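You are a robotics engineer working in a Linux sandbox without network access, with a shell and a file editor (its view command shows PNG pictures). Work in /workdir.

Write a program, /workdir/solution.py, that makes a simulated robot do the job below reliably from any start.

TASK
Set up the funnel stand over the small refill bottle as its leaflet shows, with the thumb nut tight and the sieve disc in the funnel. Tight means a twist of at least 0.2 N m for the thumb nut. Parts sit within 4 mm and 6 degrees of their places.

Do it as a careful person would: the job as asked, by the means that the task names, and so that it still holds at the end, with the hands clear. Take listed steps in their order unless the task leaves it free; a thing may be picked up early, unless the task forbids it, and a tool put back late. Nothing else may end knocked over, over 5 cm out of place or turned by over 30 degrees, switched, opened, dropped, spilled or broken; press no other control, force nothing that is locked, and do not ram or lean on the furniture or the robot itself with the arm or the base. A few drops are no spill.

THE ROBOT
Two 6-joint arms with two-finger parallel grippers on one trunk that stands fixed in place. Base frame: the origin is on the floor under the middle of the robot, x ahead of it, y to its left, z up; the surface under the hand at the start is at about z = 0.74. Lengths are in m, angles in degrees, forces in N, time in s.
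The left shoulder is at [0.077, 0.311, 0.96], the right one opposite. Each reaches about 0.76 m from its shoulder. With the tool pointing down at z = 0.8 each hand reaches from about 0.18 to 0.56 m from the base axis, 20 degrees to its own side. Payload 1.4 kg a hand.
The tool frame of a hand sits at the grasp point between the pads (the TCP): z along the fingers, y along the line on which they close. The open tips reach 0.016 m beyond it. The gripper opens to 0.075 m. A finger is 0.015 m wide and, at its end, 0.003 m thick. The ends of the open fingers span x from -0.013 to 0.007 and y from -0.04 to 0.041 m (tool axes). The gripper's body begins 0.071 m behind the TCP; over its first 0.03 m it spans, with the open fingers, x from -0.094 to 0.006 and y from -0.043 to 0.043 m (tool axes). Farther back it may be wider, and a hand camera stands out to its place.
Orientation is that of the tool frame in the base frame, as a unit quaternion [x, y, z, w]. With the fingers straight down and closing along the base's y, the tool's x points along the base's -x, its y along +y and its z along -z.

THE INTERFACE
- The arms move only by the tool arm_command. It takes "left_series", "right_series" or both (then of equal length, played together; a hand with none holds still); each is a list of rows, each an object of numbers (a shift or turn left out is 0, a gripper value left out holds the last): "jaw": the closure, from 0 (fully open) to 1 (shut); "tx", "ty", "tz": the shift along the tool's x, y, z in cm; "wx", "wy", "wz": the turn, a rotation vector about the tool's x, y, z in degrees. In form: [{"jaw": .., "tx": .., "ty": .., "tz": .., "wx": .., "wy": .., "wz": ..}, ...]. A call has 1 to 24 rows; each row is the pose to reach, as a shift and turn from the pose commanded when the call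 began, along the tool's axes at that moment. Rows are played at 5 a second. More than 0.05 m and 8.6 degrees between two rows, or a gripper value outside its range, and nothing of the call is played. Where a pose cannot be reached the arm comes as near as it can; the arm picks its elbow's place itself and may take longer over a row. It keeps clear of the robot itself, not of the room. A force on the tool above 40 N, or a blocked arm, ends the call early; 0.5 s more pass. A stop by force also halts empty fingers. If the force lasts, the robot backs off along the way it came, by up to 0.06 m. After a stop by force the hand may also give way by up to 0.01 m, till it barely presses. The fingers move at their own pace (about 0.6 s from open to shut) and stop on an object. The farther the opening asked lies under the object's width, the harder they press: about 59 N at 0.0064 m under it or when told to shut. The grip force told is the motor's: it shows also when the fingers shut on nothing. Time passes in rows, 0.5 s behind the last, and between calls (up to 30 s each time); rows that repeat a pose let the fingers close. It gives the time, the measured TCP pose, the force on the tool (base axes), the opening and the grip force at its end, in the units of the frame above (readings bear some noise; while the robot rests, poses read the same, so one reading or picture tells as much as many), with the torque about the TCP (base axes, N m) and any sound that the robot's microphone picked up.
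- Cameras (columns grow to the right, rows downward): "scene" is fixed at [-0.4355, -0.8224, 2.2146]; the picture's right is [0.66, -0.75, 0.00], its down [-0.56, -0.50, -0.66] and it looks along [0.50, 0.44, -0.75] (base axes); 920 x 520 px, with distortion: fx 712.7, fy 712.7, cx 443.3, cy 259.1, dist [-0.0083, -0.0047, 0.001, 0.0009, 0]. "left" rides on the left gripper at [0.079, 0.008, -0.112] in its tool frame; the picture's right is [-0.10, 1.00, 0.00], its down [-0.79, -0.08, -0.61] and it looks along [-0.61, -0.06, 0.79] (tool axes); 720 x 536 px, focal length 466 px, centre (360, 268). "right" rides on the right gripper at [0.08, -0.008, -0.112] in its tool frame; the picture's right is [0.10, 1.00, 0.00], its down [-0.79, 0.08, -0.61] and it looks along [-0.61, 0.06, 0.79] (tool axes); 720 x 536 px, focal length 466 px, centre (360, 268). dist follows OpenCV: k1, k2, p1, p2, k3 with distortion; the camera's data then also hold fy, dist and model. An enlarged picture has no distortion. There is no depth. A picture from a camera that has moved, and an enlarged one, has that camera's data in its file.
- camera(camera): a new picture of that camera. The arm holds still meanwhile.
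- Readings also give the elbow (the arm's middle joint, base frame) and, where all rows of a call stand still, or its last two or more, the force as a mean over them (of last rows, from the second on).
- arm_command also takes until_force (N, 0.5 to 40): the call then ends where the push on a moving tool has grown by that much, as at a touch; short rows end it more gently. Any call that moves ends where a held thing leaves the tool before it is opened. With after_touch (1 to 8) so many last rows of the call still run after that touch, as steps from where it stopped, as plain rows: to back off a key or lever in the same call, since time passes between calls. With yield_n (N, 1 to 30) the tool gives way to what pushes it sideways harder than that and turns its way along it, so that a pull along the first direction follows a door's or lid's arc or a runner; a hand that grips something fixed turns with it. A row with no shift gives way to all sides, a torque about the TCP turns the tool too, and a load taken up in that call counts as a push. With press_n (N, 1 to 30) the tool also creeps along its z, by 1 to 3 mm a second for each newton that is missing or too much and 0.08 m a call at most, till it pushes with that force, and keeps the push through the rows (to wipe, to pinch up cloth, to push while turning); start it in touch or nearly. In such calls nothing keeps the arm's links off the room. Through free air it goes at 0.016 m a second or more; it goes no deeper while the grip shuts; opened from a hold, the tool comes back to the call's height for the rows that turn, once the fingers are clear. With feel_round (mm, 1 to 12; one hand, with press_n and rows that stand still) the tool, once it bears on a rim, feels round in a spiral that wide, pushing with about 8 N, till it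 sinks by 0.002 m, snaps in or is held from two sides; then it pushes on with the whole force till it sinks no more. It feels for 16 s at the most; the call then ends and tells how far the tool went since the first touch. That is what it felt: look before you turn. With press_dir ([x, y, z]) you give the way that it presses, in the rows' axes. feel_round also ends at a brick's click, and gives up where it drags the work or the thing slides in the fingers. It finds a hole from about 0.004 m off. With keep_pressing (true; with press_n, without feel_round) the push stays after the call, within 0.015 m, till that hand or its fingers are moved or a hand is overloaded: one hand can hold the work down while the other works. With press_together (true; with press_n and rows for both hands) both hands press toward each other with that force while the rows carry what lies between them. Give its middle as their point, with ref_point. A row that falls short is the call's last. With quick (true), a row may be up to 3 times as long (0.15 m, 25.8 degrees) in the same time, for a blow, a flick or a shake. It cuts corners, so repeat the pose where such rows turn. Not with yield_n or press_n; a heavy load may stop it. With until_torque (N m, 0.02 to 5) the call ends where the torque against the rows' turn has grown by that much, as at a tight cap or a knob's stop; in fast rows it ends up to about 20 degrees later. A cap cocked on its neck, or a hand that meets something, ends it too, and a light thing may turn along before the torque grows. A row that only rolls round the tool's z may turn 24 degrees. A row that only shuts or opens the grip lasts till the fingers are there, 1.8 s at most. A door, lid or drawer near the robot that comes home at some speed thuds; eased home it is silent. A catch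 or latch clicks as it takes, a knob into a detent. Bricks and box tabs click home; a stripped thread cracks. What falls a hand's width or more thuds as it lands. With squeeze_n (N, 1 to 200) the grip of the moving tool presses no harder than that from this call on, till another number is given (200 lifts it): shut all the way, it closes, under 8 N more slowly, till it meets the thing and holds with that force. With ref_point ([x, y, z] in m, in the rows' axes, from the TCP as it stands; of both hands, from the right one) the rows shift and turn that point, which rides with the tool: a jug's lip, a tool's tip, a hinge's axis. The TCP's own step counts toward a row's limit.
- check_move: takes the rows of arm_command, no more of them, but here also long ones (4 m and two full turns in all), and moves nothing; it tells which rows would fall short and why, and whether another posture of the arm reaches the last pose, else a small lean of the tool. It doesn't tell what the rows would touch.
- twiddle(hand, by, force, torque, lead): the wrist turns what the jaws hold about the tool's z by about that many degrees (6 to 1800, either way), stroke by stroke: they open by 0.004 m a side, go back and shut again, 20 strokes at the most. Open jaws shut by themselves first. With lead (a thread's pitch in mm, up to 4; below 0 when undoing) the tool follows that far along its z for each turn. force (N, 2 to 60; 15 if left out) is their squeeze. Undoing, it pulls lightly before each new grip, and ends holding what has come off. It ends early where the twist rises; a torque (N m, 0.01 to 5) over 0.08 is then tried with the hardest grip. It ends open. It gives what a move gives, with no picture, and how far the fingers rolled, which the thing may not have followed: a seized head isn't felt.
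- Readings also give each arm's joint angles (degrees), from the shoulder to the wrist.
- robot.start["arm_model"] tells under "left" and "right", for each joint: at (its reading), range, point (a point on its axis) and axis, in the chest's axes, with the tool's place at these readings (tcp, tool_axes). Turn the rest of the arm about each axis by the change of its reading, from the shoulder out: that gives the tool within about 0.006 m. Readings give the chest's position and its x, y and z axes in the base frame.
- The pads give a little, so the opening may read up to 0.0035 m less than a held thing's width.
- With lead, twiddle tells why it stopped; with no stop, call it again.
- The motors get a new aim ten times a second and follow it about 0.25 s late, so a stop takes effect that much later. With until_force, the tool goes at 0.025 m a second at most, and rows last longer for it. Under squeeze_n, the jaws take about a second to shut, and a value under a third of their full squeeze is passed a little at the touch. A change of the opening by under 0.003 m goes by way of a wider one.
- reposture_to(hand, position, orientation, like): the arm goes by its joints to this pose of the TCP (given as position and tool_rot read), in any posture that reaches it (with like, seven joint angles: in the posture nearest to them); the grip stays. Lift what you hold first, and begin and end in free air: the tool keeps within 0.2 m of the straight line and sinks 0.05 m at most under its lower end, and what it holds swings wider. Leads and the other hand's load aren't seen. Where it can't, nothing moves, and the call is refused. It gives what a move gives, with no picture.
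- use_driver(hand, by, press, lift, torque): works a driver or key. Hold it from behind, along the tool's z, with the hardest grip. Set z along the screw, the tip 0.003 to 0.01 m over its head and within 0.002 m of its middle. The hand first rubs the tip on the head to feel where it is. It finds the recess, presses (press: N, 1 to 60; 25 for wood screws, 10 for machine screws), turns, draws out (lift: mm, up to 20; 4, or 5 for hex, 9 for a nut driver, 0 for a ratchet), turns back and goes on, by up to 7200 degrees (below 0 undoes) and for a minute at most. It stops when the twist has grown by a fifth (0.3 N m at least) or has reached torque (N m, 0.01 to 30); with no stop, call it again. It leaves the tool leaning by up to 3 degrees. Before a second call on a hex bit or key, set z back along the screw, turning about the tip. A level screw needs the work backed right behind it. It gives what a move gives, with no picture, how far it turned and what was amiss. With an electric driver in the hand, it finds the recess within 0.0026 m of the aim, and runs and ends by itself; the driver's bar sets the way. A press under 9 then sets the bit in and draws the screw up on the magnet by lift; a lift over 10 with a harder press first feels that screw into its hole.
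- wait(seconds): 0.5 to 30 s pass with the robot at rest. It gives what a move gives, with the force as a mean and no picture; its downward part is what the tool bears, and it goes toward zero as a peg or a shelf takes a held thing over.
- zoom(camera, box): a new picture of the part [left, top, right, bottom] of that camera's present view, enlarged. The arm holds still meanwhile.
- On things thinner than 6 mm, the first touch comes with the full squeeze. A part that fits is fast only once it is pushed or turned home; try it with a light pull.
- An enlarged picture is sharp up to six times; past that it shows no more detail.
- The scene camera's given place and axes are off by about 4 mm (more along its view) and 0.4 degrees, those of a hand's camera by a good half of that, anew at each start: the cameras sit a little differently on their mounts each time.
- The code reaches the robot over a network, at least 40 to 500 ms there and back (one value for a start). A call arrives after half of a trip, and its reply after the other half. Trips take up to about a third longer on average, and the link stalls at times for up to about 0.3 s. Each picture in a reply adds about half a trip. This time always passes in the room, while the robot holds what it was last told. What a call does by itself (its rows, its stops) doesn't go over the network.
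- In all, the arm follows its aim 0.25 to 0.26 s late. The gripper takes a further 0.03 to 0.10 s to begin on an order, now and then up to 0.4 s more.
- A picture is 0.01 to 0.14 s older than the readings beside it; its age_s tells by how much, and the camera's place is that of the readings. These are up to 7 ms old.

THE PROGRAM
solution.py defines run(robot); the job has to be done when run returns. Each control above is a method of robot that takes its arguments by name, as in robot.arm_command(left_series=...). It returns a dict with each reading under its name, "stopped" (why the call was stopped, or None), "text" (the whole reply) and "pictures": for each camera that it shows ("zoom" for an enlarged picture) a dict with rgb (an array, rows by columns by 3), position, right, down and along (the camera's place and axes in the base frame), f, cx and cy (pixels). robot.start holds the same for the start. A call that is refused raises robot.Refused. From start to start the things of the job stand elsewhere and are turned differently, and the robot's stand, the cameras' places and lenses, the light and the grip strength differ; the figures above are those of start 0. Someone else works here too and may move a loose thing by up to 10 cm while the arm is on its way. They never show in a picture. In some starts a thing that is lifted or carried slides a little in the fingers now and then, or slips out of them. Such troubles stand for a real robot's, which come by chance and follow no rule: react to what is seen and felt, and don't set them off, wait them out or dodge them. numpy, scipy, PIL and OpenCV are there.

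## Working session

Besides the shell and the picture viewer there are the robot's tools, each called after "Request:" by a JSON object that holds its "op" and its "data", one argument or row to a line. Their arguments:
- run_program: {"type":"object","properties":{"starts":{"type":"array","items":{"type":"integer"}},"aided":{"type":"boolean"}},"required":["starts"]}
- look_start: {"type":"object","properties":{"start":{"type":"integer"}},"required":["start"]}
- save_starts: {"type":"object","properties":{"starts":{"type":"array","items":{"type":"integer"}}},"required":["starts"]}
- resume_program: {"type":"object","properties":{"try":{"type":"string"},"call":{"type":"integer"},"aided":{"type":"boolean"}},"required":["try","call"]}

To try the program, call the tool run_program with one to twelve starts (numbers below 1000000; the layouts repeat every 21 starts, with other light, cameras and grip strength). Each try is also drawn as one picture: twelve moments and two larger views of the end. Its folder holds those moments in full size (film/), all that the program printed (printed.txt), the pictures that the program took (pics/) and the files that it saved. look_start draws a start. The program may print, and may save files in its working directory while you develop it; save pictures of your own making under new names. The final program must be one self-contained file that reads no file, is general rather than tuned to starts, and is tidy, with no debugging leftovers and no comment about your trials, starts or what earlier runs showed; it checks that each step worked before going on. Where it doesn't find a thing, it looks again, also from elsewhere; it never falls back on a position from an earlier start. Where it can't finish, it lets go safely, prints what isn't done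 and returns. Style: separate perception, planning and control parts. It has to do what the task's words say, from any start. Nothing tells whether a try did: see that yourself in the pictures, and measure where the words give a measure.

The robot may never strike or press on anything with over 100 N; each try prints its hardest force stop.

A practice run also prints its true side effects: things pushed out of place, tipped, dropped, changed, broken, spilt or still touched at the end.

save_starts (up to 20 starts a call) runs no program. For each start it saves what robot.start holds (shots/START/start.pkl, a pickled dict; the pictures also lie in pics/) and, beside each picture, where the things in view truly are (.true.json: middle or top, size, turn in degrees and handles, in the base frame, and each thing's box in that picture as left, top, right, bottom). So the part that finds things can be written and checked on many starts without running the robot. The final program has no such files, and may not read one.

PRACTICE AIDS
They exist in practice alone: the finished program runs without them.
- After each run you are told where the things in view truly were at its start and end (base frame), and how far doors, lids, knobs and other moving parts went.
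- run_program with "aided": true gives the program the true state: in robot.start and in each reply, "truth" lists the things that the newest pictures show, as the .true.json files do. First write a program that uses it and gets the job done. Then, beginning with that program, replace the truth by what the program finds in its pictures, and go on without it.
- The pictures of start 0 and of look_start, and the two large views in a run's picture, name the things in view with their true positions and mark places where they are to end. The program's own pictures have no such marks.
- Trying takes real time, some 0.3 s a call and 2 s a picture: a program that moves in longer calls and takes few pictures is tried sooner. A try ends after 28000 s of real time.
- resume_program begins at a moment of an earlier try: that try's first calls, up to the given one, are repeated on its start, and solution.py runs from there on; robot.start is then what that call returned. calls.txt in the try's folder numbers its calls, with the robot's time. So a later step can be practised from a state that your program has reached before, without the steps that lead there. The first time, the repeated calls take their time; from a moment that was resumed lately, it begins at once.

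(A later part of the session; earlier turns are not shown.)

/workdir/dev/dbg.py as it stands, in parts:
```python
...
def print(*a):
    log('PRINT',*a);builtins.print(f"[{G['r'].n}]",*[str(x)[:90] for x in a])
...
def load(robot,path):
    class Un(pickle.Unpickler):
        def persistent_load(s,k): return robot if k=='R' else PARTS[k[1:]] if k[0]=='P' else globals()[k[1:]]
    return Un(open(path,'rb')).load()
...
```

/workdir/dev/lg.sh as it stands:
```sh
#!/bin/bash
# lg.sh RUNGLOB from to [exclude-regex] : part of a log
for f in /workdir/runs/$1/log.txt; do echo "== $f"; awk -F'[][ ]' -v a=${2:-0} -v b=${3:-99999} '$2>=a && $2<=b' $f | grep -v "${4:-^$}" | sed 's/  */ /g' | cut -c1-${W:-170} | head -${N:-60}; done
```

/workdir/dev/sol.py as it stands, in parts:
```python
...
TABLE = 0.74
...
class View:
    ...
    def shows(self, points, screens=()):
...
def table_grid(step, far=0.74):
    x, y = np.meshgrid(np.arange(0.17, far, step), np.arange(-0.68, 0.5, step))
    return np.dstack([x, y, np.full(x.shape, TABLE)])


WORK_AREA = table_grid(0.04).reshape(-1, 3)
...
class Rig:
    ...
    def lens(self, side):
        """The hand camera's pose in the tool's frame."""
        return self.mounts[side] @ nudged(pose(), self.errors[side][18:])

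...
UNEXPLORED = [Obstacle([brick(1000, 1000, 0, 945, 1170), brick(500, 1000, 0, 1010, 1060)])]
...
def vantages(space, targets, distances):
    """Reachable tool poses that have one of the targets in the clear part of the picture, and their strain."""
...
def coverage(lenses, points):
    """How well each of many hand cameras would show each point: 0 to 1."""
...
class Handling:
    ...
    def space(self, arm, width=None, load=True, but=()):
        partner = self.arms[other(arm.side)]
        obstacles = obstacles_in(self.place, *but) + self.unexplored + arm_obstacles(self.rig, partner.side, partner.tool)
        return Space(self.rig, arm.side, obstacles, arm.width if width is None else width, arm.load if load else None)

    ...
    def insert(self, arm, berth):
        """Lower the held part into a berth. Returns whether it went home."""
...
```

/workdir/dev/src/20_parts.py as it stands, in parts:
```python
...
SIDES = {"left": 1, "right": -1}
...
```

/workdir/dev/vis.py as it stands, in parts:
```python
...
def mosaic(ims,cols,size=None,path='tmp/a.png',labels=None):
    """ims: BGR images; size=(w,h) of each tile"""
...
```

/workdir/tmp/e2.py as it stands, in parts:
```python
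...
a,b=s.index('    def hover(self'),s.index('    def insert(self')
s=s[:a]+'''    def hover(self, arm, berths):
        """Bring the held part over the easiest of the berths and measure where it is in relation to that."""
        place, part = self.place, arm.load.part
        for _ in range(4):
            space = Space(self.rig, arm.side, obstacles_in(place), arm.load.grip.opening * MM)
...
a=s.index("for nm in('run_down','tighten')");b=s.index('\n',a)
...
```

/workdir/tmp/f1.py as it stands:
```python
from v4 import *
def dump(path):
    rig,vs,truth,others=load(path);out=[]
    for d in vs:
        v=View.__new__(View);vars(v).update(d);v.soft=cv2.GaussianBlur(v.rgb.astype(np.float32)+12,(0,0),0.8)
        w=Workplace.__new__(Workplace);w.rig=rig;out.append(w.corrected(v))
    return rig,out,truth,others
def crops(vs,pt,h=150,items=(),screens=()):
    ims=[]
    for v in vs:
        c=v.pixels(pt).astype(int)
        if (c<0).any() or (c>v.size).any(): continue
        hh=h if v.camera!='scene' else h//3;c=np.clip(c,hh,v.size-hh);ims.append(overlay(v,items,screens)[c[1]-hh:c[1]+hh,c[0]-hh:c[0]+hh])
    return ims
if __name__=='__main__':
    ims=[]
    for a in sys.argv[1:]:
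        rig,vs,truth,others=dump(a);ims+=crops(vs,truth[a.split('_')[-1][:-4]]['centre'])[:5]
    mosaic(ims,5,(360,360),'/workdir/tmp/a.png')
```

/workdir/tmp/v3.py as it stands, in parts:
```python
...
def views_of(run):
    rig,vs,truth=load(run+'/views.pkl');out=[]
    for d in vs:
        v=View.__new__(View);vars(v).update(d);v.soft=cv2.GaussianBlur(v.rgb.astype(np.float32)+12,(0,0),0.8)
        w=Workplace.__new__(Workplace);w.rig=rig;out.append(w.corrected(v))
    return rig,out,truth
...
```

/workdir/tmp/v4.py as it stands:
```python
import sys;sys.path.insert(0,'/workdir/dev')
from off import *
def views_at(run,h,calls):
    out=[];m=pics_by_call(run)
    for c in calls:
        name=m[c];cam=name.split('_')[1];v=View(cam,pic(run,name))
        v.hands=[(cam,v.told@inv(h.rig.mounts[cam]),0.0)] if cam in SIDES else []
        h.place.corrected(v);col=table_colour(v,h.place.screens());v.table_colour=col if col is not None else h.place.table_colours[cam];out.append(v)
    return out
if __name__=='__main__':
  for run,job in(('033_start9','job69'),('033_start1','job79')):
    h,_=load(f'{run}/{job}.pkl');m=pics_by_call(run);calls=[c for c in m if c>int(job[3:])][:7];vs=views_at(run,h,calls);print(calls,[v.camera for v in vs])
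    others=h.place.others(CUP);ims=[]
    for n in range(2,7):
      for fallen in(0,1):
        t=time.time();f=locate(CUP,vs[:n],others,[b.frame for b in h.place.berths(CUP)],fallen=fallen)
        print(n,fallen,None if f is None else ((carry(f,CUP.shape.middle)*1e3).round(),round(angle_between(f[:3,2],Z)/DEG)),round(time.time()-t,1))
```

```bash
cd /workdir/tmp; cat > f3.py <<'EOF'
from f1 import *
from v3 import views_of
G=table_grid(.04)
def show(vs):
    c=sum(v.shows(G.reshape(-1,3))*(v.camera!='scene') for v in vs).reshape(G.shape[:2])
    return [''.join(str(min(9,x)) if x else '.' for x in row[::-1]) for row in c.T[::-1]]
cols=[show(views_of(r)[1]) for r in('034_start11','034_start0','034_start13')]+[show(dump('034_start11/find_55_arm.pkl')[1])]
for i,row in enumerate(zip(*cols)): print('%.2f'%G[0,::-1][i,0],*row)
h,_=load('034_start11/job55.pkl');h.unexplored=UNEXPLORED
spaces=[h.space(a) for a in h.arms.values()];best=0
for sp in spaces:
    targets = [[x, y * SIDES[sp.side], TABLE] for x in (0.3, 0.5) for y in (0, 0.2, 0.42)]
    poses,st=vantages(sp,targets,[.36,.46]);print(len(poses));best=np.maximum(best,coverage(poses@sp.rig.lens(sp.side),WORK_AREA).max(0))
for row in best.reshape(G.shape[:2]).T[::-1]: print(''.join(str(int(x*9.9)) for x in row[::-1]))
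EOF
python3 f3.py
```

```text
0.73 345577889999999989868898755544 455554556887689898886797755444 334556677788766799987677754444 223322221122111122333333322222
0.69 444468988999999889999987766555 455556555988779999888998655555 334455677788777799997788755543 223322221122111122333333322222
0.65 444447998999989999999998765556 455556755888879999889999775555 334445677788878799999989776666 222322221222111123333333323222
0.61 444455898999999999999997766666 455566766778999999999998875555 334444577688999999999999878866 222322222222211133333333222222
0.57 445665789999999999999977776666 565566765679999999999988865555 234444546799999999999999888666 222322222222211133333333222222
0.53 455566777799999999999877777766 556667666789999999999988776666 123345444699999999999998888666 222232222222211233333332222222
0.49 344556777968999999998877787766 455565667989999999999988886665 122324444689989999999998887667 122232222222211222333222222222
0.45 333444556888999999998877887666 444545567887899999999887788655 122223344477899999999998887766 122232222222212222232222222222
0.41 333343456667799999999778877666 444445456767689867988988777444 112233335678879999999998877666 122222222222222222111222222222
0.37 333332223444459989998787777666 344444434555578667787988665544 123344433457767789999897777666 111111111111222221111122222221
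0.33 333333221444457667889767766544 233333331355566656577567644332 222344443356555457887757777554 111111111111111111111111222111
0.29 223333211334556655557553444333 223333222244456656664334332222 122233443344444445776633566542 11111111111111111111111112111.
0.25 222222111133456555322122322222 112232232244445544433222311222 122223332334333443445322232332 1111..1111111111111111111.....
0.21 .222221111333445442211111..111 111222332234433434322222.11111 ..122233222332332234321222222. 111...11111111111111111.......
0.17 ...11.....1221231.1211111...11 ....1223223333333221122....... ..11111122212123222122111122.. 1................11111........
184
194
889999999999999999999998888866
889999999999999999999999999987
999999999999999999999999999999
999999999999999999999999999998
999999999999999999999999999999
999999999999999999999999999999
999999999999999999999999999999
999999999999999999999999999999
999999999999999999999999999999
999999999999999999999999999997
999999999999999999999999999999
999999999999999999999999999999
999999999999999999999999999992
999999999999999999999999999999
999999999999999999999999999921
```

```bash
cd /workdir; grep -h "out of reach" runs/03[0-4]_*/raw.txt | cut -c1-420 | head; grep -c . /dev/null; W=230 N=32 dev/lg.sh 034_start15 108 140 'carry\|descended\|   right\|   left\|   scene\|MOVE c'; awk '$1>=122 && $1<=135' runs/034_start15/raw.txt | cut -c1-260
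```

```text
23 right 13 {'tx': 6.59, 'ty': -5.23, 'tz': 3.51, 'wx': -8.12, 'wy': 2.84, 'wz': -50.13} {} [0.1024, -0.174, 0.9317] [99.4, -55.5, 0.0, 148.7, 64.3, 124.0, 57.4] [-0.3, 0.5, 1.4] [-0.04, 0.0, -0.03] ["right hand out of reach, approached as far as the arm can: row 12 (row 12: the arm would meet the robot's body; short by 0.007 m and 5.0 degrees)", "right joints allow a turn about the tool's z of: [10.0, 0.0]"]
24 right 24 {'tx': -9.59, 'ty': -6.67, 'tz': -4.15, 'wx': 17.44, 'wy': 8.57, 'wz': 18.82} {} [0.1024, -0.174, 0.9317] [99.4, -55.5, 0.0, 148.7, 64.3, 124.0, 57.4] [0.5, 0.5, 0.8] [-0.03, -0.04, 0.02] ["right hand out of reach, approached as far as the arm can: row 1 (row 1: the arm would meet the robot's body; short by 0.009 m and 1.0 degrees)", "right joints allow a turn about the tool's z of: [10.0, 0.0]"]
24 right 21 {'tx': 10.59, 'ty': -1.13, 'tz': 2.22, 'wx': -12.81, 'wy': -7.51, 'wz': -21.17} {} [0.1109, -0.1724, 0.9409] [93.0, -52.4, 0.0, 145.7, 63.9, 121.6, 52.3] [0.0, 1.3, 1.2] [-0.01, 0.01, -0.01] ["right hand out of reach, approached as far as the arm can: row 17 (row 17: the arm would meet the robot's body; short by 0.007 m and 2.0 degrees)", "right joints allow a turn about the tool's z of: [30.0, 0.0]"]
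72 right 6 {'tx': -0.86, 'ty': 2.64, 'tz': 5.1, 'wx': -9.25, 'wy': -3.31, 'wz': -1.7} {} [0.1129, -0.4409, 0.8688] [-99.0, 0.4, 0.0, 139.0, 66.3, 49.7, -95.2] [-2.8, -2.7, 0.1] [0.05, 0.05, 0.06] ["right hand out of reach, approached as far as the arm can: row 5 (row 5: the arm would meet the robot's body; short by 0.009 m and 1.0 degrees)", "right joints allow a turn about the tool's z of: [0.0, -20.0]"]
0
== /workdir/runs/034_start15/log.txt
[112 302s] gauge drip cup [ 1.4 0.3 -0.9 0.8 -0.8 0. ] sd 0.4 T:[0.521, -0.085, 0.767] y-119.0 t0
[112 302s] TAKE bottle right 0 lean 23 cost 0.0 -> drip cup
[116 314s] examine bottle 0.81/0.98 0.80/0.98 ('at', [491.0, -281.0, 740.0], 'tilt', 0, 'd', [1.2, -0.6, -0.6, -0.1, 0.0, -0.0]) T:[0.49, -0.277, 0.802] y39.0 t0 d16
[118 316s] examine bottle 0.83/1.00 0.83/1.00 ('at', [491.0, -281.0, 740.0], 'tilt', 0, 'd', [0.3, 0.0, 0.3, 0.0, 0.0, -0.0]) T:[0.49, -0.277, 0.802] y39.0 t0 d17
[121 321s] grip w 46.6 miss [-0.1 0.1 -0.2] shift [-0.3 -0.2 -2.2 -0. 0.2 -0. ]
[123 322s] load ['0.65/0.89', '0.66/0.89', '0.58/0.93', '0.47/0.97', '0.47/0.96', '0.65/0.89', '0.64/0.84', '0.65/0.89', '0.30/0.88', '0.46/0.90', '0.16/0.86', '0.18/0.89'] [ 0.6 0.7 8.6 0.4 3.9 -0.2] w 46.6 d18
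[124 325s] FAULT drop bottle [ 513. -181. 785.] 5
[127 331s] PRINT Setback: the right arm did not get through (it fell short).
[128 335s] PRINT Setback: the right arm did not get through (it fell short).
[129 336s] PRINT Setback: the right arm did not get through (it fell short).
[133 339s] load ['0.21/0.87', '0.21/0.87', '0.21/0.84', '0.35/0.63', '0.35/0.63', '0.61/0.52', '0.20/0.87', '0.62/0.53', '0.18/0.84', '0.42/0.48', '0.10/0.87'] [48.9 -0.6 20.4 0.4 16.9 -0.3] w 22.1 d19
[134 342s] PRINT Setback: the right arm did not get through (it fell short).
[135 343s] PRINT Setback: the right arm did not get through (it fell short).
[139 346s] load ['0.64/0.52', '0.64/0.52', '0.61/0.52', '0.56/0.52', '0.27/0.49', '0.34/0.63', '0.20/0.45', '0.21/0.89'] [ 3.1 0.4 -0.2 -0.3 3.2 0.3] w 22.2 d20
122 right 2 {'tx': -1.21, 'ty': 0.53, 'tz': -3.29, 'wx': -0.61, 'wy': -0.07, 'wz': 0.28} {} [0.495, -0.2785, 0.845] [4.9, 36.7, 0.0, 86.0, 52.4, 110.2, 87.1] [1.2, -0.5, -1.2] [-0.02, -0.05, -0.01] ["right joints allow a turn about the tool's z of: [30.0, -210
124 right 7 {'tx': 9.27, 'ty': 3.21, 'tz': -5.05, 'wx': -11.1, 'wy': 0.72, 'wz': -35.82} {} [0.5145, -0.1709, 0.8677] [17.8, 41.3, 0.0, 73.3, 53.4, 108.5, 61.5] [7.4, 2.4, 0.9] [0.01, 0.08, -0.01] ["right joints allow a turn about the tool's z of: [50.0, -180.
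125 right 4 {'jaw': 0} {} [0.5148, -0.1715, 0.8669] [17.7, 41.4, 0.0, 73.3, 53.2, 108.4, 61.2] [1.2, 0.1, 0.7] [-0.02, 0.05, 0.0] ["right joints allow a turn about the tool's z of: [50.0, -180.0]"]
126 right 3 {'tx': -0.0, 'ty': 0.0, 'tz': 0.0, 'wx': -0.0, 'wy': -0.0, 'wz': 0.0} {'squeeze_n': 200} [0.5138, -0.1713, 0.867] [17.8, 41.5, 0.0, 73.0, 53.8, 108.5, 61.3] [-1.5, -1.4, -0.6] [0.0, 0.04, 0.01] ["right joints allow a turn about the tool's z of: [50
127 right 10 {'tx': 5.38, 'ty': 6.76, 'tz': -4.38, 'wx': -7.27, 'wy': -2.58, 'wz': -5.99} {} [0.5138, -0.1081, 0.8912] [27.1, 44.0, 0.0, 64.2, 58.3, 115.3, 62.5] [-2.8, -6.0, 0.8] [-0.34, -0.01, -0.03] ["right joints allow a turn about the tool's z of: [50.0, 
128 right 15 {'tx': -9.1, 'ty': -13.48, 'tz': 9.69, 'wx': 16.23, 'wy': 2.16, 'wz': 40.65} {} [0.5338, -0.2552, 0.8635] [6.8, 42.3, 0.0, 72.4, 57.5, 108.5, 86.4] [3.0, 0.7, 15.0] [-0.18, 0.68, -0.02] ["right joints allow a turn about the tool's z of: [30.0, -21
129 right 3 {'tx': -2.94, 'ty': -1.25, 'tz': 2.58, 'wx': 2.87, 'wy': -5.65, 'wz': 0.9} {} [0.537, -0.2658, 0.8623] [5.9, 42.3, 0.0, 72.8, 56.3, 109.8, 85.5] [-8.3, 2.9, 16.3] [0.19, 0.4, 0.09] ["right joints allow a turn about the tool's z of: [30.0, -210.0]"]
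130 right 3 {'tx': -1.88, 'ty': -1.46, 'tz': 2.13, 'wx': 3.45, 'wy': -4.1, 'wz': 0.71} {} [0.5415, -0.2907, 0.8611] [4.0, 42.5, 0.0, 73.1, 55.3, 112.8, 85.9] [-3.3, 4.0, 19.4] [0.58, 0.52, 0.07] ["right joints allow a turn about the tool's z of: [30.0, -210.0]
131 right 1 {'tx': 0.44, 'ty': -0.76, 'tz': 0.37, 'wx': 1.52, 'wy': -0.38, 'wz': -1.48} {} [0.5412, -0.2942, 0.8602] [4.0, 42.4, 0.0, 73.6, 54.7, 114.0, 85.9] [0.1, 4.4, 23.1] [0.61, 0.51, 0.04] ["right joints allow a turn about the tool's z of: [30.0, -210.0]
132 right 1 {'tx': 0.53, 'ty': -0.59, 'tz': 0.31, 'wx': 1.11, 'wy': 0.52, 'wz': -0.92} {} [0.5417, -0.2954, 0.8594] [4.0, 42.5, 0.0, 73.7, 54.5, 114.6, 85.9] [-2.2, 3.6, 22.4] [0.61, 0.46, 0.1] ["right joints allow a turn about the tool's z of: [30.0, -210.0]"
134 right 6 {'tx': -1.45, 'ty': -0.25, 'tz': -4.23, 'wx': -3.55, 'wy': -16.56, 'wz': 0.94} {} [0.5271, -0.2928, 0.859] [10.7, 41.4, 0.0, 79.4, 53.5, 132.3, 93.2] [1.1, 4.0, 7.2] [0.29, 0.03, -0.03] ["right joints allow a turn about the tool's z of: [20.0, -220
135 right 4 {'tx': -2.21, 'ty': 0.81, 'tz': -2.83, 'wx': -0.15, 'wy': 1.53, 'wz': -1.36} {} [0.5142, -0.3022, 0.8723] [9.8, 42.4, 0.0, 74.2, 62.9, 132.3, 91.4] [-4.5, -1.0, -0.1] [0.01, -0.1, 0.0] ["right joints allow a turn about the tool's z of: [20.0, -220.
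```

```bash
cd /workdir; W=200 N=42 dev/lg.sh 034_start10 53 135 'carry\|descended\|   right\|   left\|   scene\|MOVE c'; W=200 N=22 dev/lg.sh 034_start17 215 262 'carry\|descended\|MOVE c'
```

```text
== /workdir/runs/034_start10/log.txt
[53 179s] TAKE drip cup right 0 lean 23 cost 0.0 -> base
[55 187s] MOVED cup [0.562, -0.18, 0.749] -> [0.533, -0.233, 0.749] tilt 0 yaw 90.0 88.0
[56 187s] examine drip cup 0.71/0.78 0.71/0.78 ('at', [533.0, -231.0, 740.0], 'tilt', 1, 'd', [-30.0, -49.7, 1.0, -0.2, 0.1, -0.0]) T:[0.532, -0.234, 0.749] y88.0 t0 d1
[56 187s] PRINT Setback: the drip cup is not where it was.
[56 187s] TAKE drip cup right 0 lean 23 cost 0.0 -> base
[57 191s] MOVED cup [0.532, -0.234, 0.749] -> [0.525, -0.247, 0.749] tilt 0 yaw 88.0 87.0
[58 191s] examine drip cup 0.70/1.00 0.71/1.00 ('at', [523.0, -250.0, 740.0], 'tilt', 0, 'd', [-9.1, -19.5, -0.2, -0.2, 0.3, -0.0]) T:[0.525, -0.247, 0.749] y87.0 t0 d2
[58 191s] PRINT Setback: the drip cup is not where it was.
[58 191s] TAKE drip cup right 0 lean 23 cost 0.1 -> base
[60 194s] examine drip cup 0.69/1.00 0.72/1.00 ('at', [524.0, -250.0, 740.0], 'tilt', 1, 'd', [0.5, 0.0, 0.5, 0.0, -0.0, 0.0]) T:[0.525, -0.247, 0.749] y87.0 t0 d3
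[62 195s] examine drip cup 0.67/1.00 0.67/1.00 ('at', [523.0, -250.0, 740.0], 'tilt', 1, 'd', [-0.5, 0.1, -0.6, -0.1, 0.0, -0.0]) T:[0.525, -0.247, 0.749] y87.0 t0 d4
[66 200s] grip w 56.3 miss [ 0.2 0.7 -0. ] shift [ 0.2 0.1 -0.1 0.2 0. 0. ]
[68 201s] load ['0.60/0.87', '0.60/0.87', '0.60/0.87', '0.60/0.87', '0.40/0.92', '0.38/0.93', '0.33/0.84', '0.35/0.95'] [-0.4 -0.2 0.8 -0.4 -0.6 0.1] w 56.3 d5
[71 211s] load ['0.66/0.88', '0.66/0.88', '0.67/0.88', '0.38/0.99', '0.88/0.84', '0.42/0.95', '0.75/0.83', '0.38/0.93'] [ -6.6 0.2 -13.3 -0.2 28.4 0.2] w 56.3 d6
[73 211s] dropped [1] of 3
[73 211s] gauge drip cup [-2.6 -1.9 1.2 0.1 -0.1 0. ] sd 1.7 T:[0.47, 0.016, 0.798] y147.0 t1
[73 211s] PRINT Setback: the drip cup cannot be put there as it is held.
[75 217s] load ['0.34/0.79', '0.35/0.81', '0.27/0.86', '0.34/0.79', '0.22/0.79', '0.35/0.86', '0.25/0.81', '0.52/0.89', '0.27/0.81', '0.53/0.89'] [ 7. 1.8 15.5 0.6 -27.1 -0.4] w 56.3 d10
[75 217s] PRINT Setback: the drip cup cannot be put there as it is held.
[78 224s] load ['0.55/0.88', '0.55/0.88', '0.55/0.88', '0.55/0.87', '0.40/0.85', '0.35/0.95', '0.39/0.83', '0.34/0.94'] [-1.1 -0.1 0.6 -0.1 -1.4 0.1] w 56.3 d11
[84 232s] insert True
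[88 235s] examine drip cup 0.70/1.00 0.72/1.00 ('at', [510.0, -138.0, 740.0], 'tilt', 0, 'd', [0.3, 2.4, 0.1, -0.2, -0.4, 0.0]) T:[0.512, -0.137, 0.749] y118.0 t0 d12
[88 235s] TAKE drip cup right 0 lean 23 cost 0.5 -> base
[91 243s] examine drip cup 0.69/1.00 0.69/1.00 ('at', [509.0, -138.0, 740.0], 'tilt', 0, 'd', [-0.9, -0.6, -0.3, -0.1, 0.1, -0.0]) T:[0.512, -0.137, 0.749] y118.0 t0 d13
[93 245s] examine drip cup 0.67/1.00 0.66/1.00 ('at', [510.0, -141.0, 739.0], 'tilt', 0, 'd', [0.1, -2.4, -0.5, -0.1, 0.1, -0.0]) T:[0.512, -0.137, 0.749] y118.0 t0 d14
[97 250s] grip w 56.8 miss [ 0.6 -0.4 -0. ] shift [ 0.6 0.5 1.4 0.1 -0. 0.1]
[99 251s] load ['0.60/0.89', '0.60/0.89', '0.60/0.89', '0.59/0.89', '0.36/0.88', '0.38/0.97', '0.35/0.86', '0.35/0.94'] [ 0. -0.1 -0.4 -0. -1. 0. ] w 56.8 d15
[102 261s] load ['0.62/0.89', '0.62/0.89', '0.62/0.89', '0.60/0.89', '0.38/0.86', '0.39/0.94', '0.85/0.86', '0.38/0.94'] [ -5.8 -0.1 -16.2 5.5 28.1 -3.7] w 56.8 d16
[104 261s] gauge drip cup [ 0.6 -1.9 1.5 -0.4 -0.1 0. ] sd 2.5 T:[0.47, 0.019, 0.799] y162.0 t1
[104 261s] PRINT Setback: the drip cup cannot be put there as it is held.
[107 269s] load ['0.35/0.84', '0.37/0.86', '0.22/0.86', '0.35/0.84', '0.30/0.82', '0.30/0.89', '0.25/0.77', '0.45/0.91', '0.36/0.85', '0.45/0.89'] [0. 0. 0. 0. 0. 0.] w 56.8 d20
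[114 281s] insert True
[116 283s] MOVED cup [0.262, 0.014, 0.769] -> [0.24, 0.019, 0.749] tilt 0 yaw 136.0 163.0
[118 285s] examine drip cup 0.76/1.00 0.78/1.00 ('at', [235.0, 16.0, 740.0], 'tilt', 0, 'd', [-27.3, 11.3, -28.9, -44.8, -77.7, 0.0]) T:[0.24, 0.019, 0.749] y163.0 t0 d21
[118 285s] TAKE drip cup left 0 lean 7 cost 0.3 -> base
[123 301s] examine drip cup 0.75/1.00 0.75/1.00 ('at', [236.0, 19.0, 741.0], 'tilt', 0, 'd', [1.5, 2.8, 1.4, -0.3, -0.2, 0.0]) T:[0.24, 0.019, 0.749] y163.0 t0 d22
[125 303s] examine drip cup 0.72/1.00 0.72/1.00 ('at', [236.0, 19.0, 742.0], 'tilt', 0, 'd', [-0.3, 0.2, 0.1, -0.0, -0.0, 0.0]) T:[0.24, 0.019, 0.749] y163.0 t0 d23
[130 309s] grip w 56.7 miss [-0.3 -0.7 -0.8] shift [ 0.4 0.7 0.5 -0.2 0.1 0.5]
[132 310s] load ['0.67/0.93', '0.67/0.93', '0.67/0.93', '0.67/0.93', '0.44/0.93', '0.55/0.98', '0.37/0.85', '0.47/0.95'] [ 1. -1.2 -0.6 -0.5 -0.8 0.1] w 56.7 d24
== /workdir/runs/034_start17/log.txt
[218 507s] insert False
[223 512s] load ['0.53/0.90', '0.54/0.90', '0.46/0.90', '0.43/0.94', '0.53/0.90', '0.51/0.92', '0.51/0.93', '0.68/0.93', '0.40/0.84', '0.44/0.86', '0.26/0.74'] [30.5 -1.7 22.8 -0.8 22.3 -0.5] w 45.6 d
[225 512s] right 0.74/0.40 0.69/0.94 [-0.3 1.3 -0.3 0.4 0. -0. ] d43
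[225 512s] left 0.73/0.89 0.16/0.60 [ 2.4 -3.7 0.6 -1.8 -0.5 0. ] d44
[225 512s] scene 0.60/0.34 0.29/0.60 [ 5.2 -0.5 6.8 -1.2 -0.7 0. ] d45
[225 512s] gauge bottle [-0.3 1.2 -0.2 0.4 0. 0. ] sd 2.8 T:[0.467, -0.078, 0.875] y-165.0 t8
[228 518s] load ['0.58/0.93', '0.67/0.92', '0.66/0.97', '0.69/0.97', '0.67/0.92', '0.58/0.94', '0.43/0.93', '0.34/0.90', '0.49/0.87', '0.18/0.96', '0.56/0.95'] [-1.7 0.2 16. -0.5 1.2 -0.2] w 45.6 d46
[230 518s] right 0.00/0.00 0.67/0.92 [ 0. -0.6 -0.8 -0.1 0.1 0. ] d47
[230 518s] left 0.78/0.62 0.16/0.69 [-1.4 0.8 -3.3 2.5 -1. 0. ] d48
[230 518s] scene 0.79/0.24 0.26/0.82 [ 5.4 -1.5 4.4 0.2 -1.2 0. ] d49
[230 518s] gauge bottle [0. 0. 0. 0. 0. 0.] sd inf T:[0.47, -0.092, 0.873] y-151.0 t16
[235 523s] load ['0.64/0.96', '0.60/0.98', '0.65/0.97', '0.64/0.96', '0.45/0.95', '0.41/0.91', '0.38/0.92', '0.51/0.91', '0.17/0.98', '0.38/0.94'] [4.4 0.5 2.7 1.1 1.2 0.4] w 45.6 d50
[237 523s] right 0.00/0.00 0.64/0.96 [-0.1 0.2 -0.9 -0.3 0.2 0. ] d51
[237 523s] left 0.73/0.89 0.16/0.65 [-1.2 -5.7 -4.4 1.5 -0.2 -0. ] d52
[237 523s] scene 0.78/0.26 0.23/0.78 [ 4.3 -3.3 2.6 1.8 3.4 -0. ] d53
[237 523s] gauge bottle [0. 0. 0. 0. 0. 0.] sd inf T:[0.469, -0.094, 0.887] y-165.0 t17
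[242 529s] load ['0.44/0.94', '0.53/0.98', '0.57/0.99', '0.53/0.98', '0.57/0.98', '0.48/0.94', '0.38/0.96', '0.42/0.90', '0.18/0.96', '0.53/0.97'] [-1.6 0.2 11.9 -0.5 0.6 -0.2] w 45.6 d54
[244 529s] right 0.99/0.14 0.45/0.94 [ 9. 1.5 0.9 -0.5 -0.9 -0. ] d55
[244 529s] left 0.77/0.68 0.15/0.62 [ 1.1 -0.6 6.2 0.3 1. 0. ] d56
[244 529s] scene 0.80/0.26 0.21/0.86 [ 7.4 -4.3 3.7 0.7 1.7 -0. ] d57
[244 529s] gauge bottle [0. 0. 0. 0. 0. 0.] sd inf T:[0.472, -0.098, 0.89] y-151.0 t18
[246 529s] PRINT Setback: the bottle could not be lined up with its place.
```

```bash
cd /workdir; python3 - <<'EOF'
import sys;sys.path.insert(0,'dev')
from vis import *
ims=[cv2.imread(f'runs/034_start10/d{i:03d}.jpg') for i in(5,6,16)]+[cv2.imread(f'runs/034_start17/d{i:03d}.jpg') for i in(38,42,44)]
mosaic(ims,3,(600,446),'tmp/a.png')
EOF
W=210 N=30 dev/lg.sh 034_start17 190 222 'MOVE c'
```

```text
== /workdir/runs/034_start17/log.txt
[194 450s] descended [ 0.2 -0.1 0.3 -0.1 0.1 0. ] lead [ 0.9 0.1 0.9 0. -0.3 -0. ]
[195 453s] carry 10 [-1. 1.7 13.7 0.2 1.1 0. ] M 0.00 w 45.6 
[196 455s] carry 10 [-2.1 2.6 13.4 0.4 1.7 0. ] M 0.03 w 45.6 
[197 460s] carry 20 [-1.4 1.9 14.8 0.4 0.4 0. ] M 0.03 w 45.6 
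[198 464s] carry 20 [-0.4 2.1 15. 0.4 0. -0. ] M 0.01 w 45.6 
[199 469s] carry 20 [ 0.4 1.1 15.1 0.1 -0. 0. ] M -0.01 w 45.6 
[200 474s] carry 20 [ 0.8 0.8 15. -0.1 -0. 0. ] M 0.02 w 45.6 
[200 474s] insert False
[205 478s] load ['0.67/0.94', '0.70/0.93', '0.67/0.95', '0.65/0.91', '0.62/0.88', '0.67/0.94', '0.50/0.88', '0.58/0.96', '0.69/0.94', '0.29/0.84', '0.42/0.85', '0.28/0.82'] [-6.5 0. 2.1 0.2 -0.7 0.2] w 45.6 d38
[207 478s] dropped [0] of 2
[207 478s] right 0.00/0.00 0.71/0.93 [ 0.6 0.1 -4.4 -0.2 -0.1 -0. ] d39
[207 478s] left 0.77/0.84 0.70/0.60 [-15.4 -4.1 7.8 -1. 5.8 0. ] d40
[207 478s] scene 0.77/0.25 0.52/0.69 [0.8 3.2 0.7 1.2 0.6 0. ] d41
[207 478s] gauge bottle [0.4 2.9 1.2 1.1 0.6 0. ] sd 3.8 T:[0.467, -0.083, 0.866] y-165.0 t7
[212 483s] descended [ 1.4 0.4 -0. -0.1 0. -0. ] lead [-0.1 0.8 1.5 0.2 -0.2 -0. ]
[213 486s] carry 10 [-2. 0.9 9.9 0.4 0.6 -0. ] M -0.01 w 45.6 
[214 489s] carry 10 [-3.8 1.1 9.9 0.4 1.4 0. ] M -0.02 w 45.6 
[215 493s] carry 20 [-2.6 0.8 10.9 0.4 0.6 0. ] M 0.02 w 45.6 
[216 498s] carry 20 [-0.8 0.9 10.7 0.3 0.1 -0. ] M -0.02 w 45.6 
[217 502s] carry 20 [-1.4 0.6 10.9 0.2 0. 0. ] M 0.01 w 45.6 
[218 507s] carry 20 [-1.2 -1.1 11.1 -0.1 0.1 0. ] M -0.04 w 45.6 
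[218 507s] insert False
```

View /workdir/tmp/a.png

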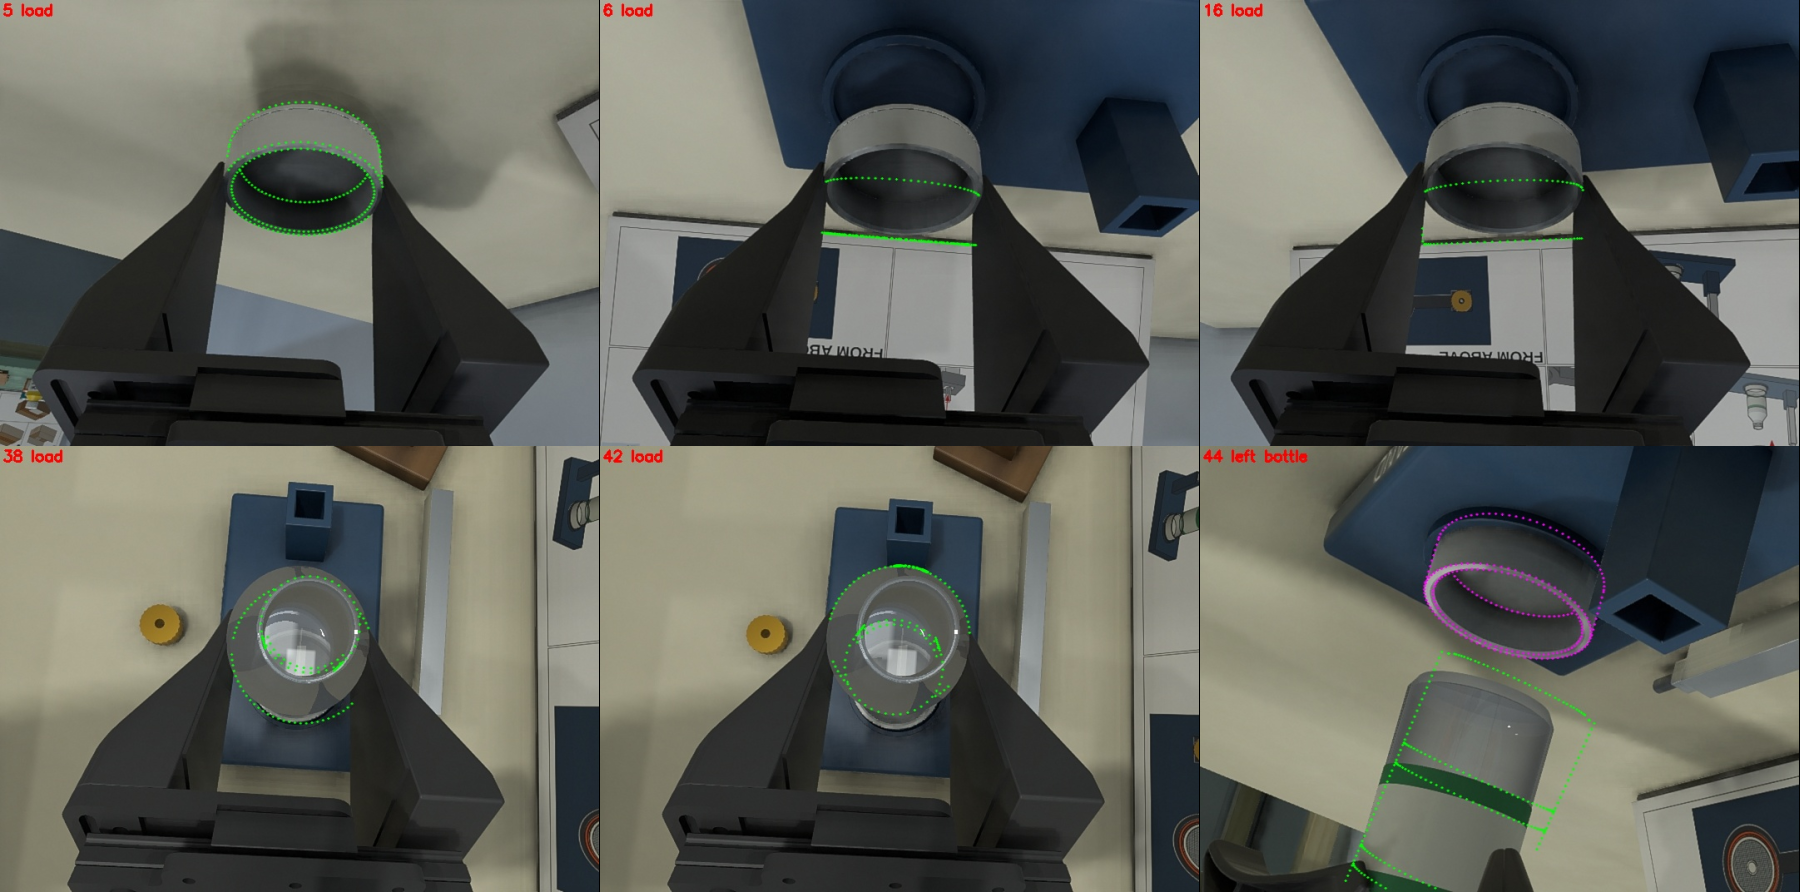

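```bash
cd /workdir; W=190 N=16 dev/lg.sh 034_start12 270 300 'carry\|descended\|   right\|   left\|   scene\|MOVE c\|audit'; W=190 N=8 dev/lg.sh 034_start12 368 390 'load'; awk '$1>=381 && $1<=387' runs/034_start12/raw.txt | cut -c1-250;  awk '$1>=785 && $1<=787' runs/034_start9/raw.txt | cut -c1-250; W=190 N=14 dev/lg.sh 034_start13 212 232 'carry\|descended\|   right\|   left\|   scene\|MOVE c\|audit'
```

```text
== /workdir/runs/034_start12/log.txt
[274 615s] examine thumb nut 0.58/1.00 0.65/1.00 ('at', [575.0, 44.0, 739.0], 'tilt', 2, 'd', [-2.7, -6.4, -1.4, 0.4, 1.5, 0.0]) T:[0.58, 0.05, 0.747] y101.0 t180 d54
[276 616s] examine thumb nut 0.55/1.00 0.66/1.00 ('at', [570.0, 44.0, 740.0], 'tilt', 19, 'd', [-5.0, 0.4, 1.5, 2.0, 17.8, 0.1]) T:[0.58, 0.05, 0.747] y101.0 t180 d55
[276 616s] PRINT Setback: the thumb nut is not where it was.
[276 616s] TAKE thumb nut left 0 lean 33 cost 0.7 -> post
[282 639s] examine thumb nut 0.46/1.00 0.71/1.00 ('at', [572.0, 49.0, 740.0], 'tilt', 31, 'd', [1.8, 5.5, 0.1, 12.2, 8.3, -3.9]) T:[0.58, 0.05, 0.747] y101.0 t180 d56
[282 639s] PRINT Setback: the thumb nut is not where it was.
[282 639s] TAKE thumb nut left 0 lean 29 cost 1.0 -> post
[284 641s] examine thumb nut 0.51/1.00 0.63/1.00 ('at', [576.0, 53.0, 738.0], 'tilt', 37, 'd', [4.0, 3.2, -2.3, 8.1, 1.0, -3.9]) T:[0.58, 0.05, 0.747] y101.0 t180 d57
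[284 641s] PRINT Setback: there is no room to grip the thumb nut.
[284 641s] PRINT Setback: there is no way to take the thumb nut.
[290 680s] find thumb nut 2 [577. 48. 739.] 0 T:[0.58, 0.05, 0.747] y101.0 t180
[292 686s] examine thumb nut 0.76/1.00 0.76/1.00 ('at', [578.0, 50.0, 740.0], 'tilt', 0, 'd', [1.3, 1.8, 0.5, 0.0, 0.1, 0.0]) T:[0.58, 0.05, 0.747] y101.0 t180 d58
[292 686s] TAKE thumb nut right 0 lean 45 cost 1.1 -> post
[297 704s] examine thumb nut 0.56/1.00 0.65/1.00 ('at', [574.0, 44.0, 739.0], 'tilt', 1, 'd', [-3.8, -6.0, -1.0, 0.2, 1.1, 0.0]) T:[0.58, 0.05, 0.747] y101.0 t180 d59
[299 706s] examine thumb nut 0.59/1.00 0.58/1.00 ('at', [572.0, 43.0, 740.0], 'tilt', 0, 'd', [-1.9, -0.3, 1.1, -0.2, -1.0, 0.0]) T:[0.58, 0.05, 0.747] y101.0 t180 d60
== /workdir/runs/034_start12/log.txt
[372 836s] run_down False 110 axis [519.8 -43.6 929.1] hand [-1. -1.9 -0.2] grip [-0.5 0.6 1.8] M 0.10 w 25.7 N 0.941 143.0 A -93.0 0 P -90.0
[379 849s] run_down False 110 axis [518.4 -45.4 928.5] hand [ 0.5 0.9 -0. ] grip [ 1.9 -0.3 1.2] M 0.11 w 25.2 N 0.941 34.0 A -93.0 1 P -90.0
[386 860s] PRINT Setback: the right arm did not get through (it fell short).
[386 860s] MOVE cpu 104
[386 860s] TAKE thumb nut right 0 lean 37 cost 0.6 -> post
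[388 862s] examine thumb nut 0.68/1.00 0.74/1.00 ('at', [518.0, -46.0, 931.0], 'tilt', 0, 'd', [-1.4, -3.0, -1.1, 0.2, -0.1, 0.0]) T:[0.52, -0.041, 0.94] y23.0 t175 d75
[390 864s] examine thumb nut 0.62/1.00 0.64/0.95 ('at', [517.0, -46.0, 931.0], 'tilt', 0, 'd', [-1.1, 0.9, -0.1, 0.0, -0.1, -0.0]) T:[0.52, -0.041, 0.94] y23.0 t175 d76
381 right 3 {'tx': -0.0, 'ty': -0.0, 'tz': -0.0, 'wx': -0.0, 'wy': -0.0, 'wz': -0.0} {'squeeze_n': 200} [0.5122, -0.0306, 0.9561] [39.7, 47.8, 0.0, 47.5, 65.8, 131.9, 64.5] [1.7, 2.0, 1.7] [-0.03, 0.02, -0.01] ["right joints allow a turn about the to
382 right 14 {'tx': -1.16, 'ty': -0.46, 'tz': 1.04, 'wx': -76.15, 'wy': -5.86, 'wz': -79.25} {} [0.4965, -0.0515, 0.9578] [21.3, 32.6, 0.0, 73.8, 44.8, 53.7, -46.0] [-15.4, -5.1, 0.7] [-0.1, -0.06, -0.21] ["right joints allow a turn about the tool's 
383 right 1 {'tx': -0.18, 'ty': -0.08, 'tz': 0.12, 'wx': 0.35, 'wy': -0.07, 'wz': -0.46} {} [0.4961, -0.0501, 0.9579] [21.5, 32.6, 0.0, 73.6, 44.9, 53.8, -46.1] [-7.4, -4.2, 3.6] [-0.08, 0.0, -0.15] ["right joints allow a turn about the tool's z of: 
384 right 1 {'tx': 0.0, 'ty': 0.01, 'tz': -0.0, 'wx': -0.01, 'wy': 0.01, 'wz': 0.01} {} [0.4961, -0.0501, 0.9579] [21.5, 32.6, 0.0, 73.6, 44.9, 53.7, -46.1] [-7.5, -4.7, 3.7] [-0.07, 0.0, -0.15] ["right joints allow a turn about the tool's z of: [170
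385 right 3 {'tx': 0.0, 'ty': 0.0, 'tz': 0.0, 'wx': -0.0, 'wy': -0.0, 'wz': 0.0} {'squeeze_n': 200} [0.4938, -0.0496, 0.9584] [21.5, 32.7, 0.0, 73.3, 45.6, 53.3, -46.1] [-8.3, -4.7, 4.3] [-0.1, 0.0, -0.12] ["right joints allow a turn about the tool's
386 right 5 {'tx': -0.41, 'ty': -0.08, 'tz': -6.37, 'wx': -0.31, 'wy': -0.03, 'wz': -0.12} {} [0.5107, -0.0811, 0.9971] [17.4, 29.1, 0.0, 71.5, 48.1, 52.3, -52.6] [-0.3, 0.2, 0.2] [-0.01, -0.03, -0.03] ["right joints allow a turn about the tool's z o
387 right 9 {'tx': -2.27, 'ty': 2.02, 'tz': -0.1, 'wx': 19.71, 'wy': 8.05, 'wz': 22.21} {} [0.4921, -0.0632, 1.0154] [26.4, 21.5, 0.0, 78.0, 40.1, 78.0, -19.9] [4.6, 1.4, 1.9] [0.02, 0.05, 0.01] ["right joints allow a turn about the tool's z of: [140
785 right 1 {'tx': 0.0, 'ty': 0.0, 'tz': 0.0, 'wx': -0.0, 'wy': 0.0, 'wz': 0.0} {} [0.4383, -0.1034, 0.9339] [22.1, 19.1, 0.0, 95.1, 39.8, 68.7, -30.7] [-6.2, -3.6, 0.9] [-0.04, -0.11, -0.09] ["right joints allow a turn about the tool's z of: [150.0,
786 right 3 {'tx': 0.0, 'ty': 0.0, 'tz': 0.0, 'wx': -0.0, 'wy': 0.0, 'wz': -0.0} {'squeeze_n': 200} [0.4362, -0.1024, 0.9342] [22.3, 18.9, 0.0, 95.4, 39.8, 68.5, -30.7] [-5.7, -3.6, 3.4] [-0.02, -0.19, -0.1] ["right joints allow a turn about the tool
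787 right 4 {'tx': -0.11, 'ty': 0.12, 'tz': -6.38, 'wx': -0.21, 'wy': -0.32, 'wz': -0.38} {} [0.4396, -0.1244, 0.988] [19.0, 12.5, 0.0, 92.8, 44.8, 66.7, -35.2] [1.4, 2.2, 0.6] [-0.02, -0.04, -0.1] ["right joints allow a turn about the tool's z of: [
== /workdir/runs/034_start13/log.txt
[212 481s] load ['0.64/0.64', '0.64/0.64', '0.38/0.73', '0.38/0.58', '0.22/0.85', '0.34/0.51', '0.33/1.00', '0.30/0.51'] [-0.1 0.3 -0.2 0. -0.3 -0. ] w 14.6 d43
[214 488s] FAULT drop ring arm [497. -31. 947.] 16
[215 490s] MOVED funnel [0.479, 0.009, 0.779] -> [0.188, 0.019, 0.065] tilt 69 yaw -66.0 -6.0
[215 490s] TEXT ['heard: thud, thud']
[216 492s] MOVED funnel [0.188, 0.019, 0.065] -> [0.459, -0.031, 0.019] tilt 69 yaw -6.0 -171.0
[216 492s] PRINT Setback: the ring arm is no longer in the fingers.
[217 497s] MOVED funnel [0.459, -0.031, 0.019] -> [0.497, -0.095, 0.019] tilt 69 yaw -171.0 -87.0
[222 511s] find ring arm 2 [523. 47. 741.] 0 T:[0.465, 0.053, 0.746] y-178.0 t0
[226 528s] examine ring arm 0.84/1.00 0.85/1.00 ('at', [519.0, 49.0, 740.0], 'tilt', 0, 'd', [-4.0, 2.0, -0.8, 0.0, 0.1, -0.5]) T:[0.465, 0.053, 0.746] y-178.0 t0 d44
[226 528s] TAKE funnel left 0 lean 68 cost 1.7 -> holder
[229 538s] examine funnel 0.44/0.77 0.12/0.87 NONE T:[0.497, -0.096, 0.019] y-86.0 t69 d45
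[229 538s] PRINT Setback: the funnel is not where it was.
```

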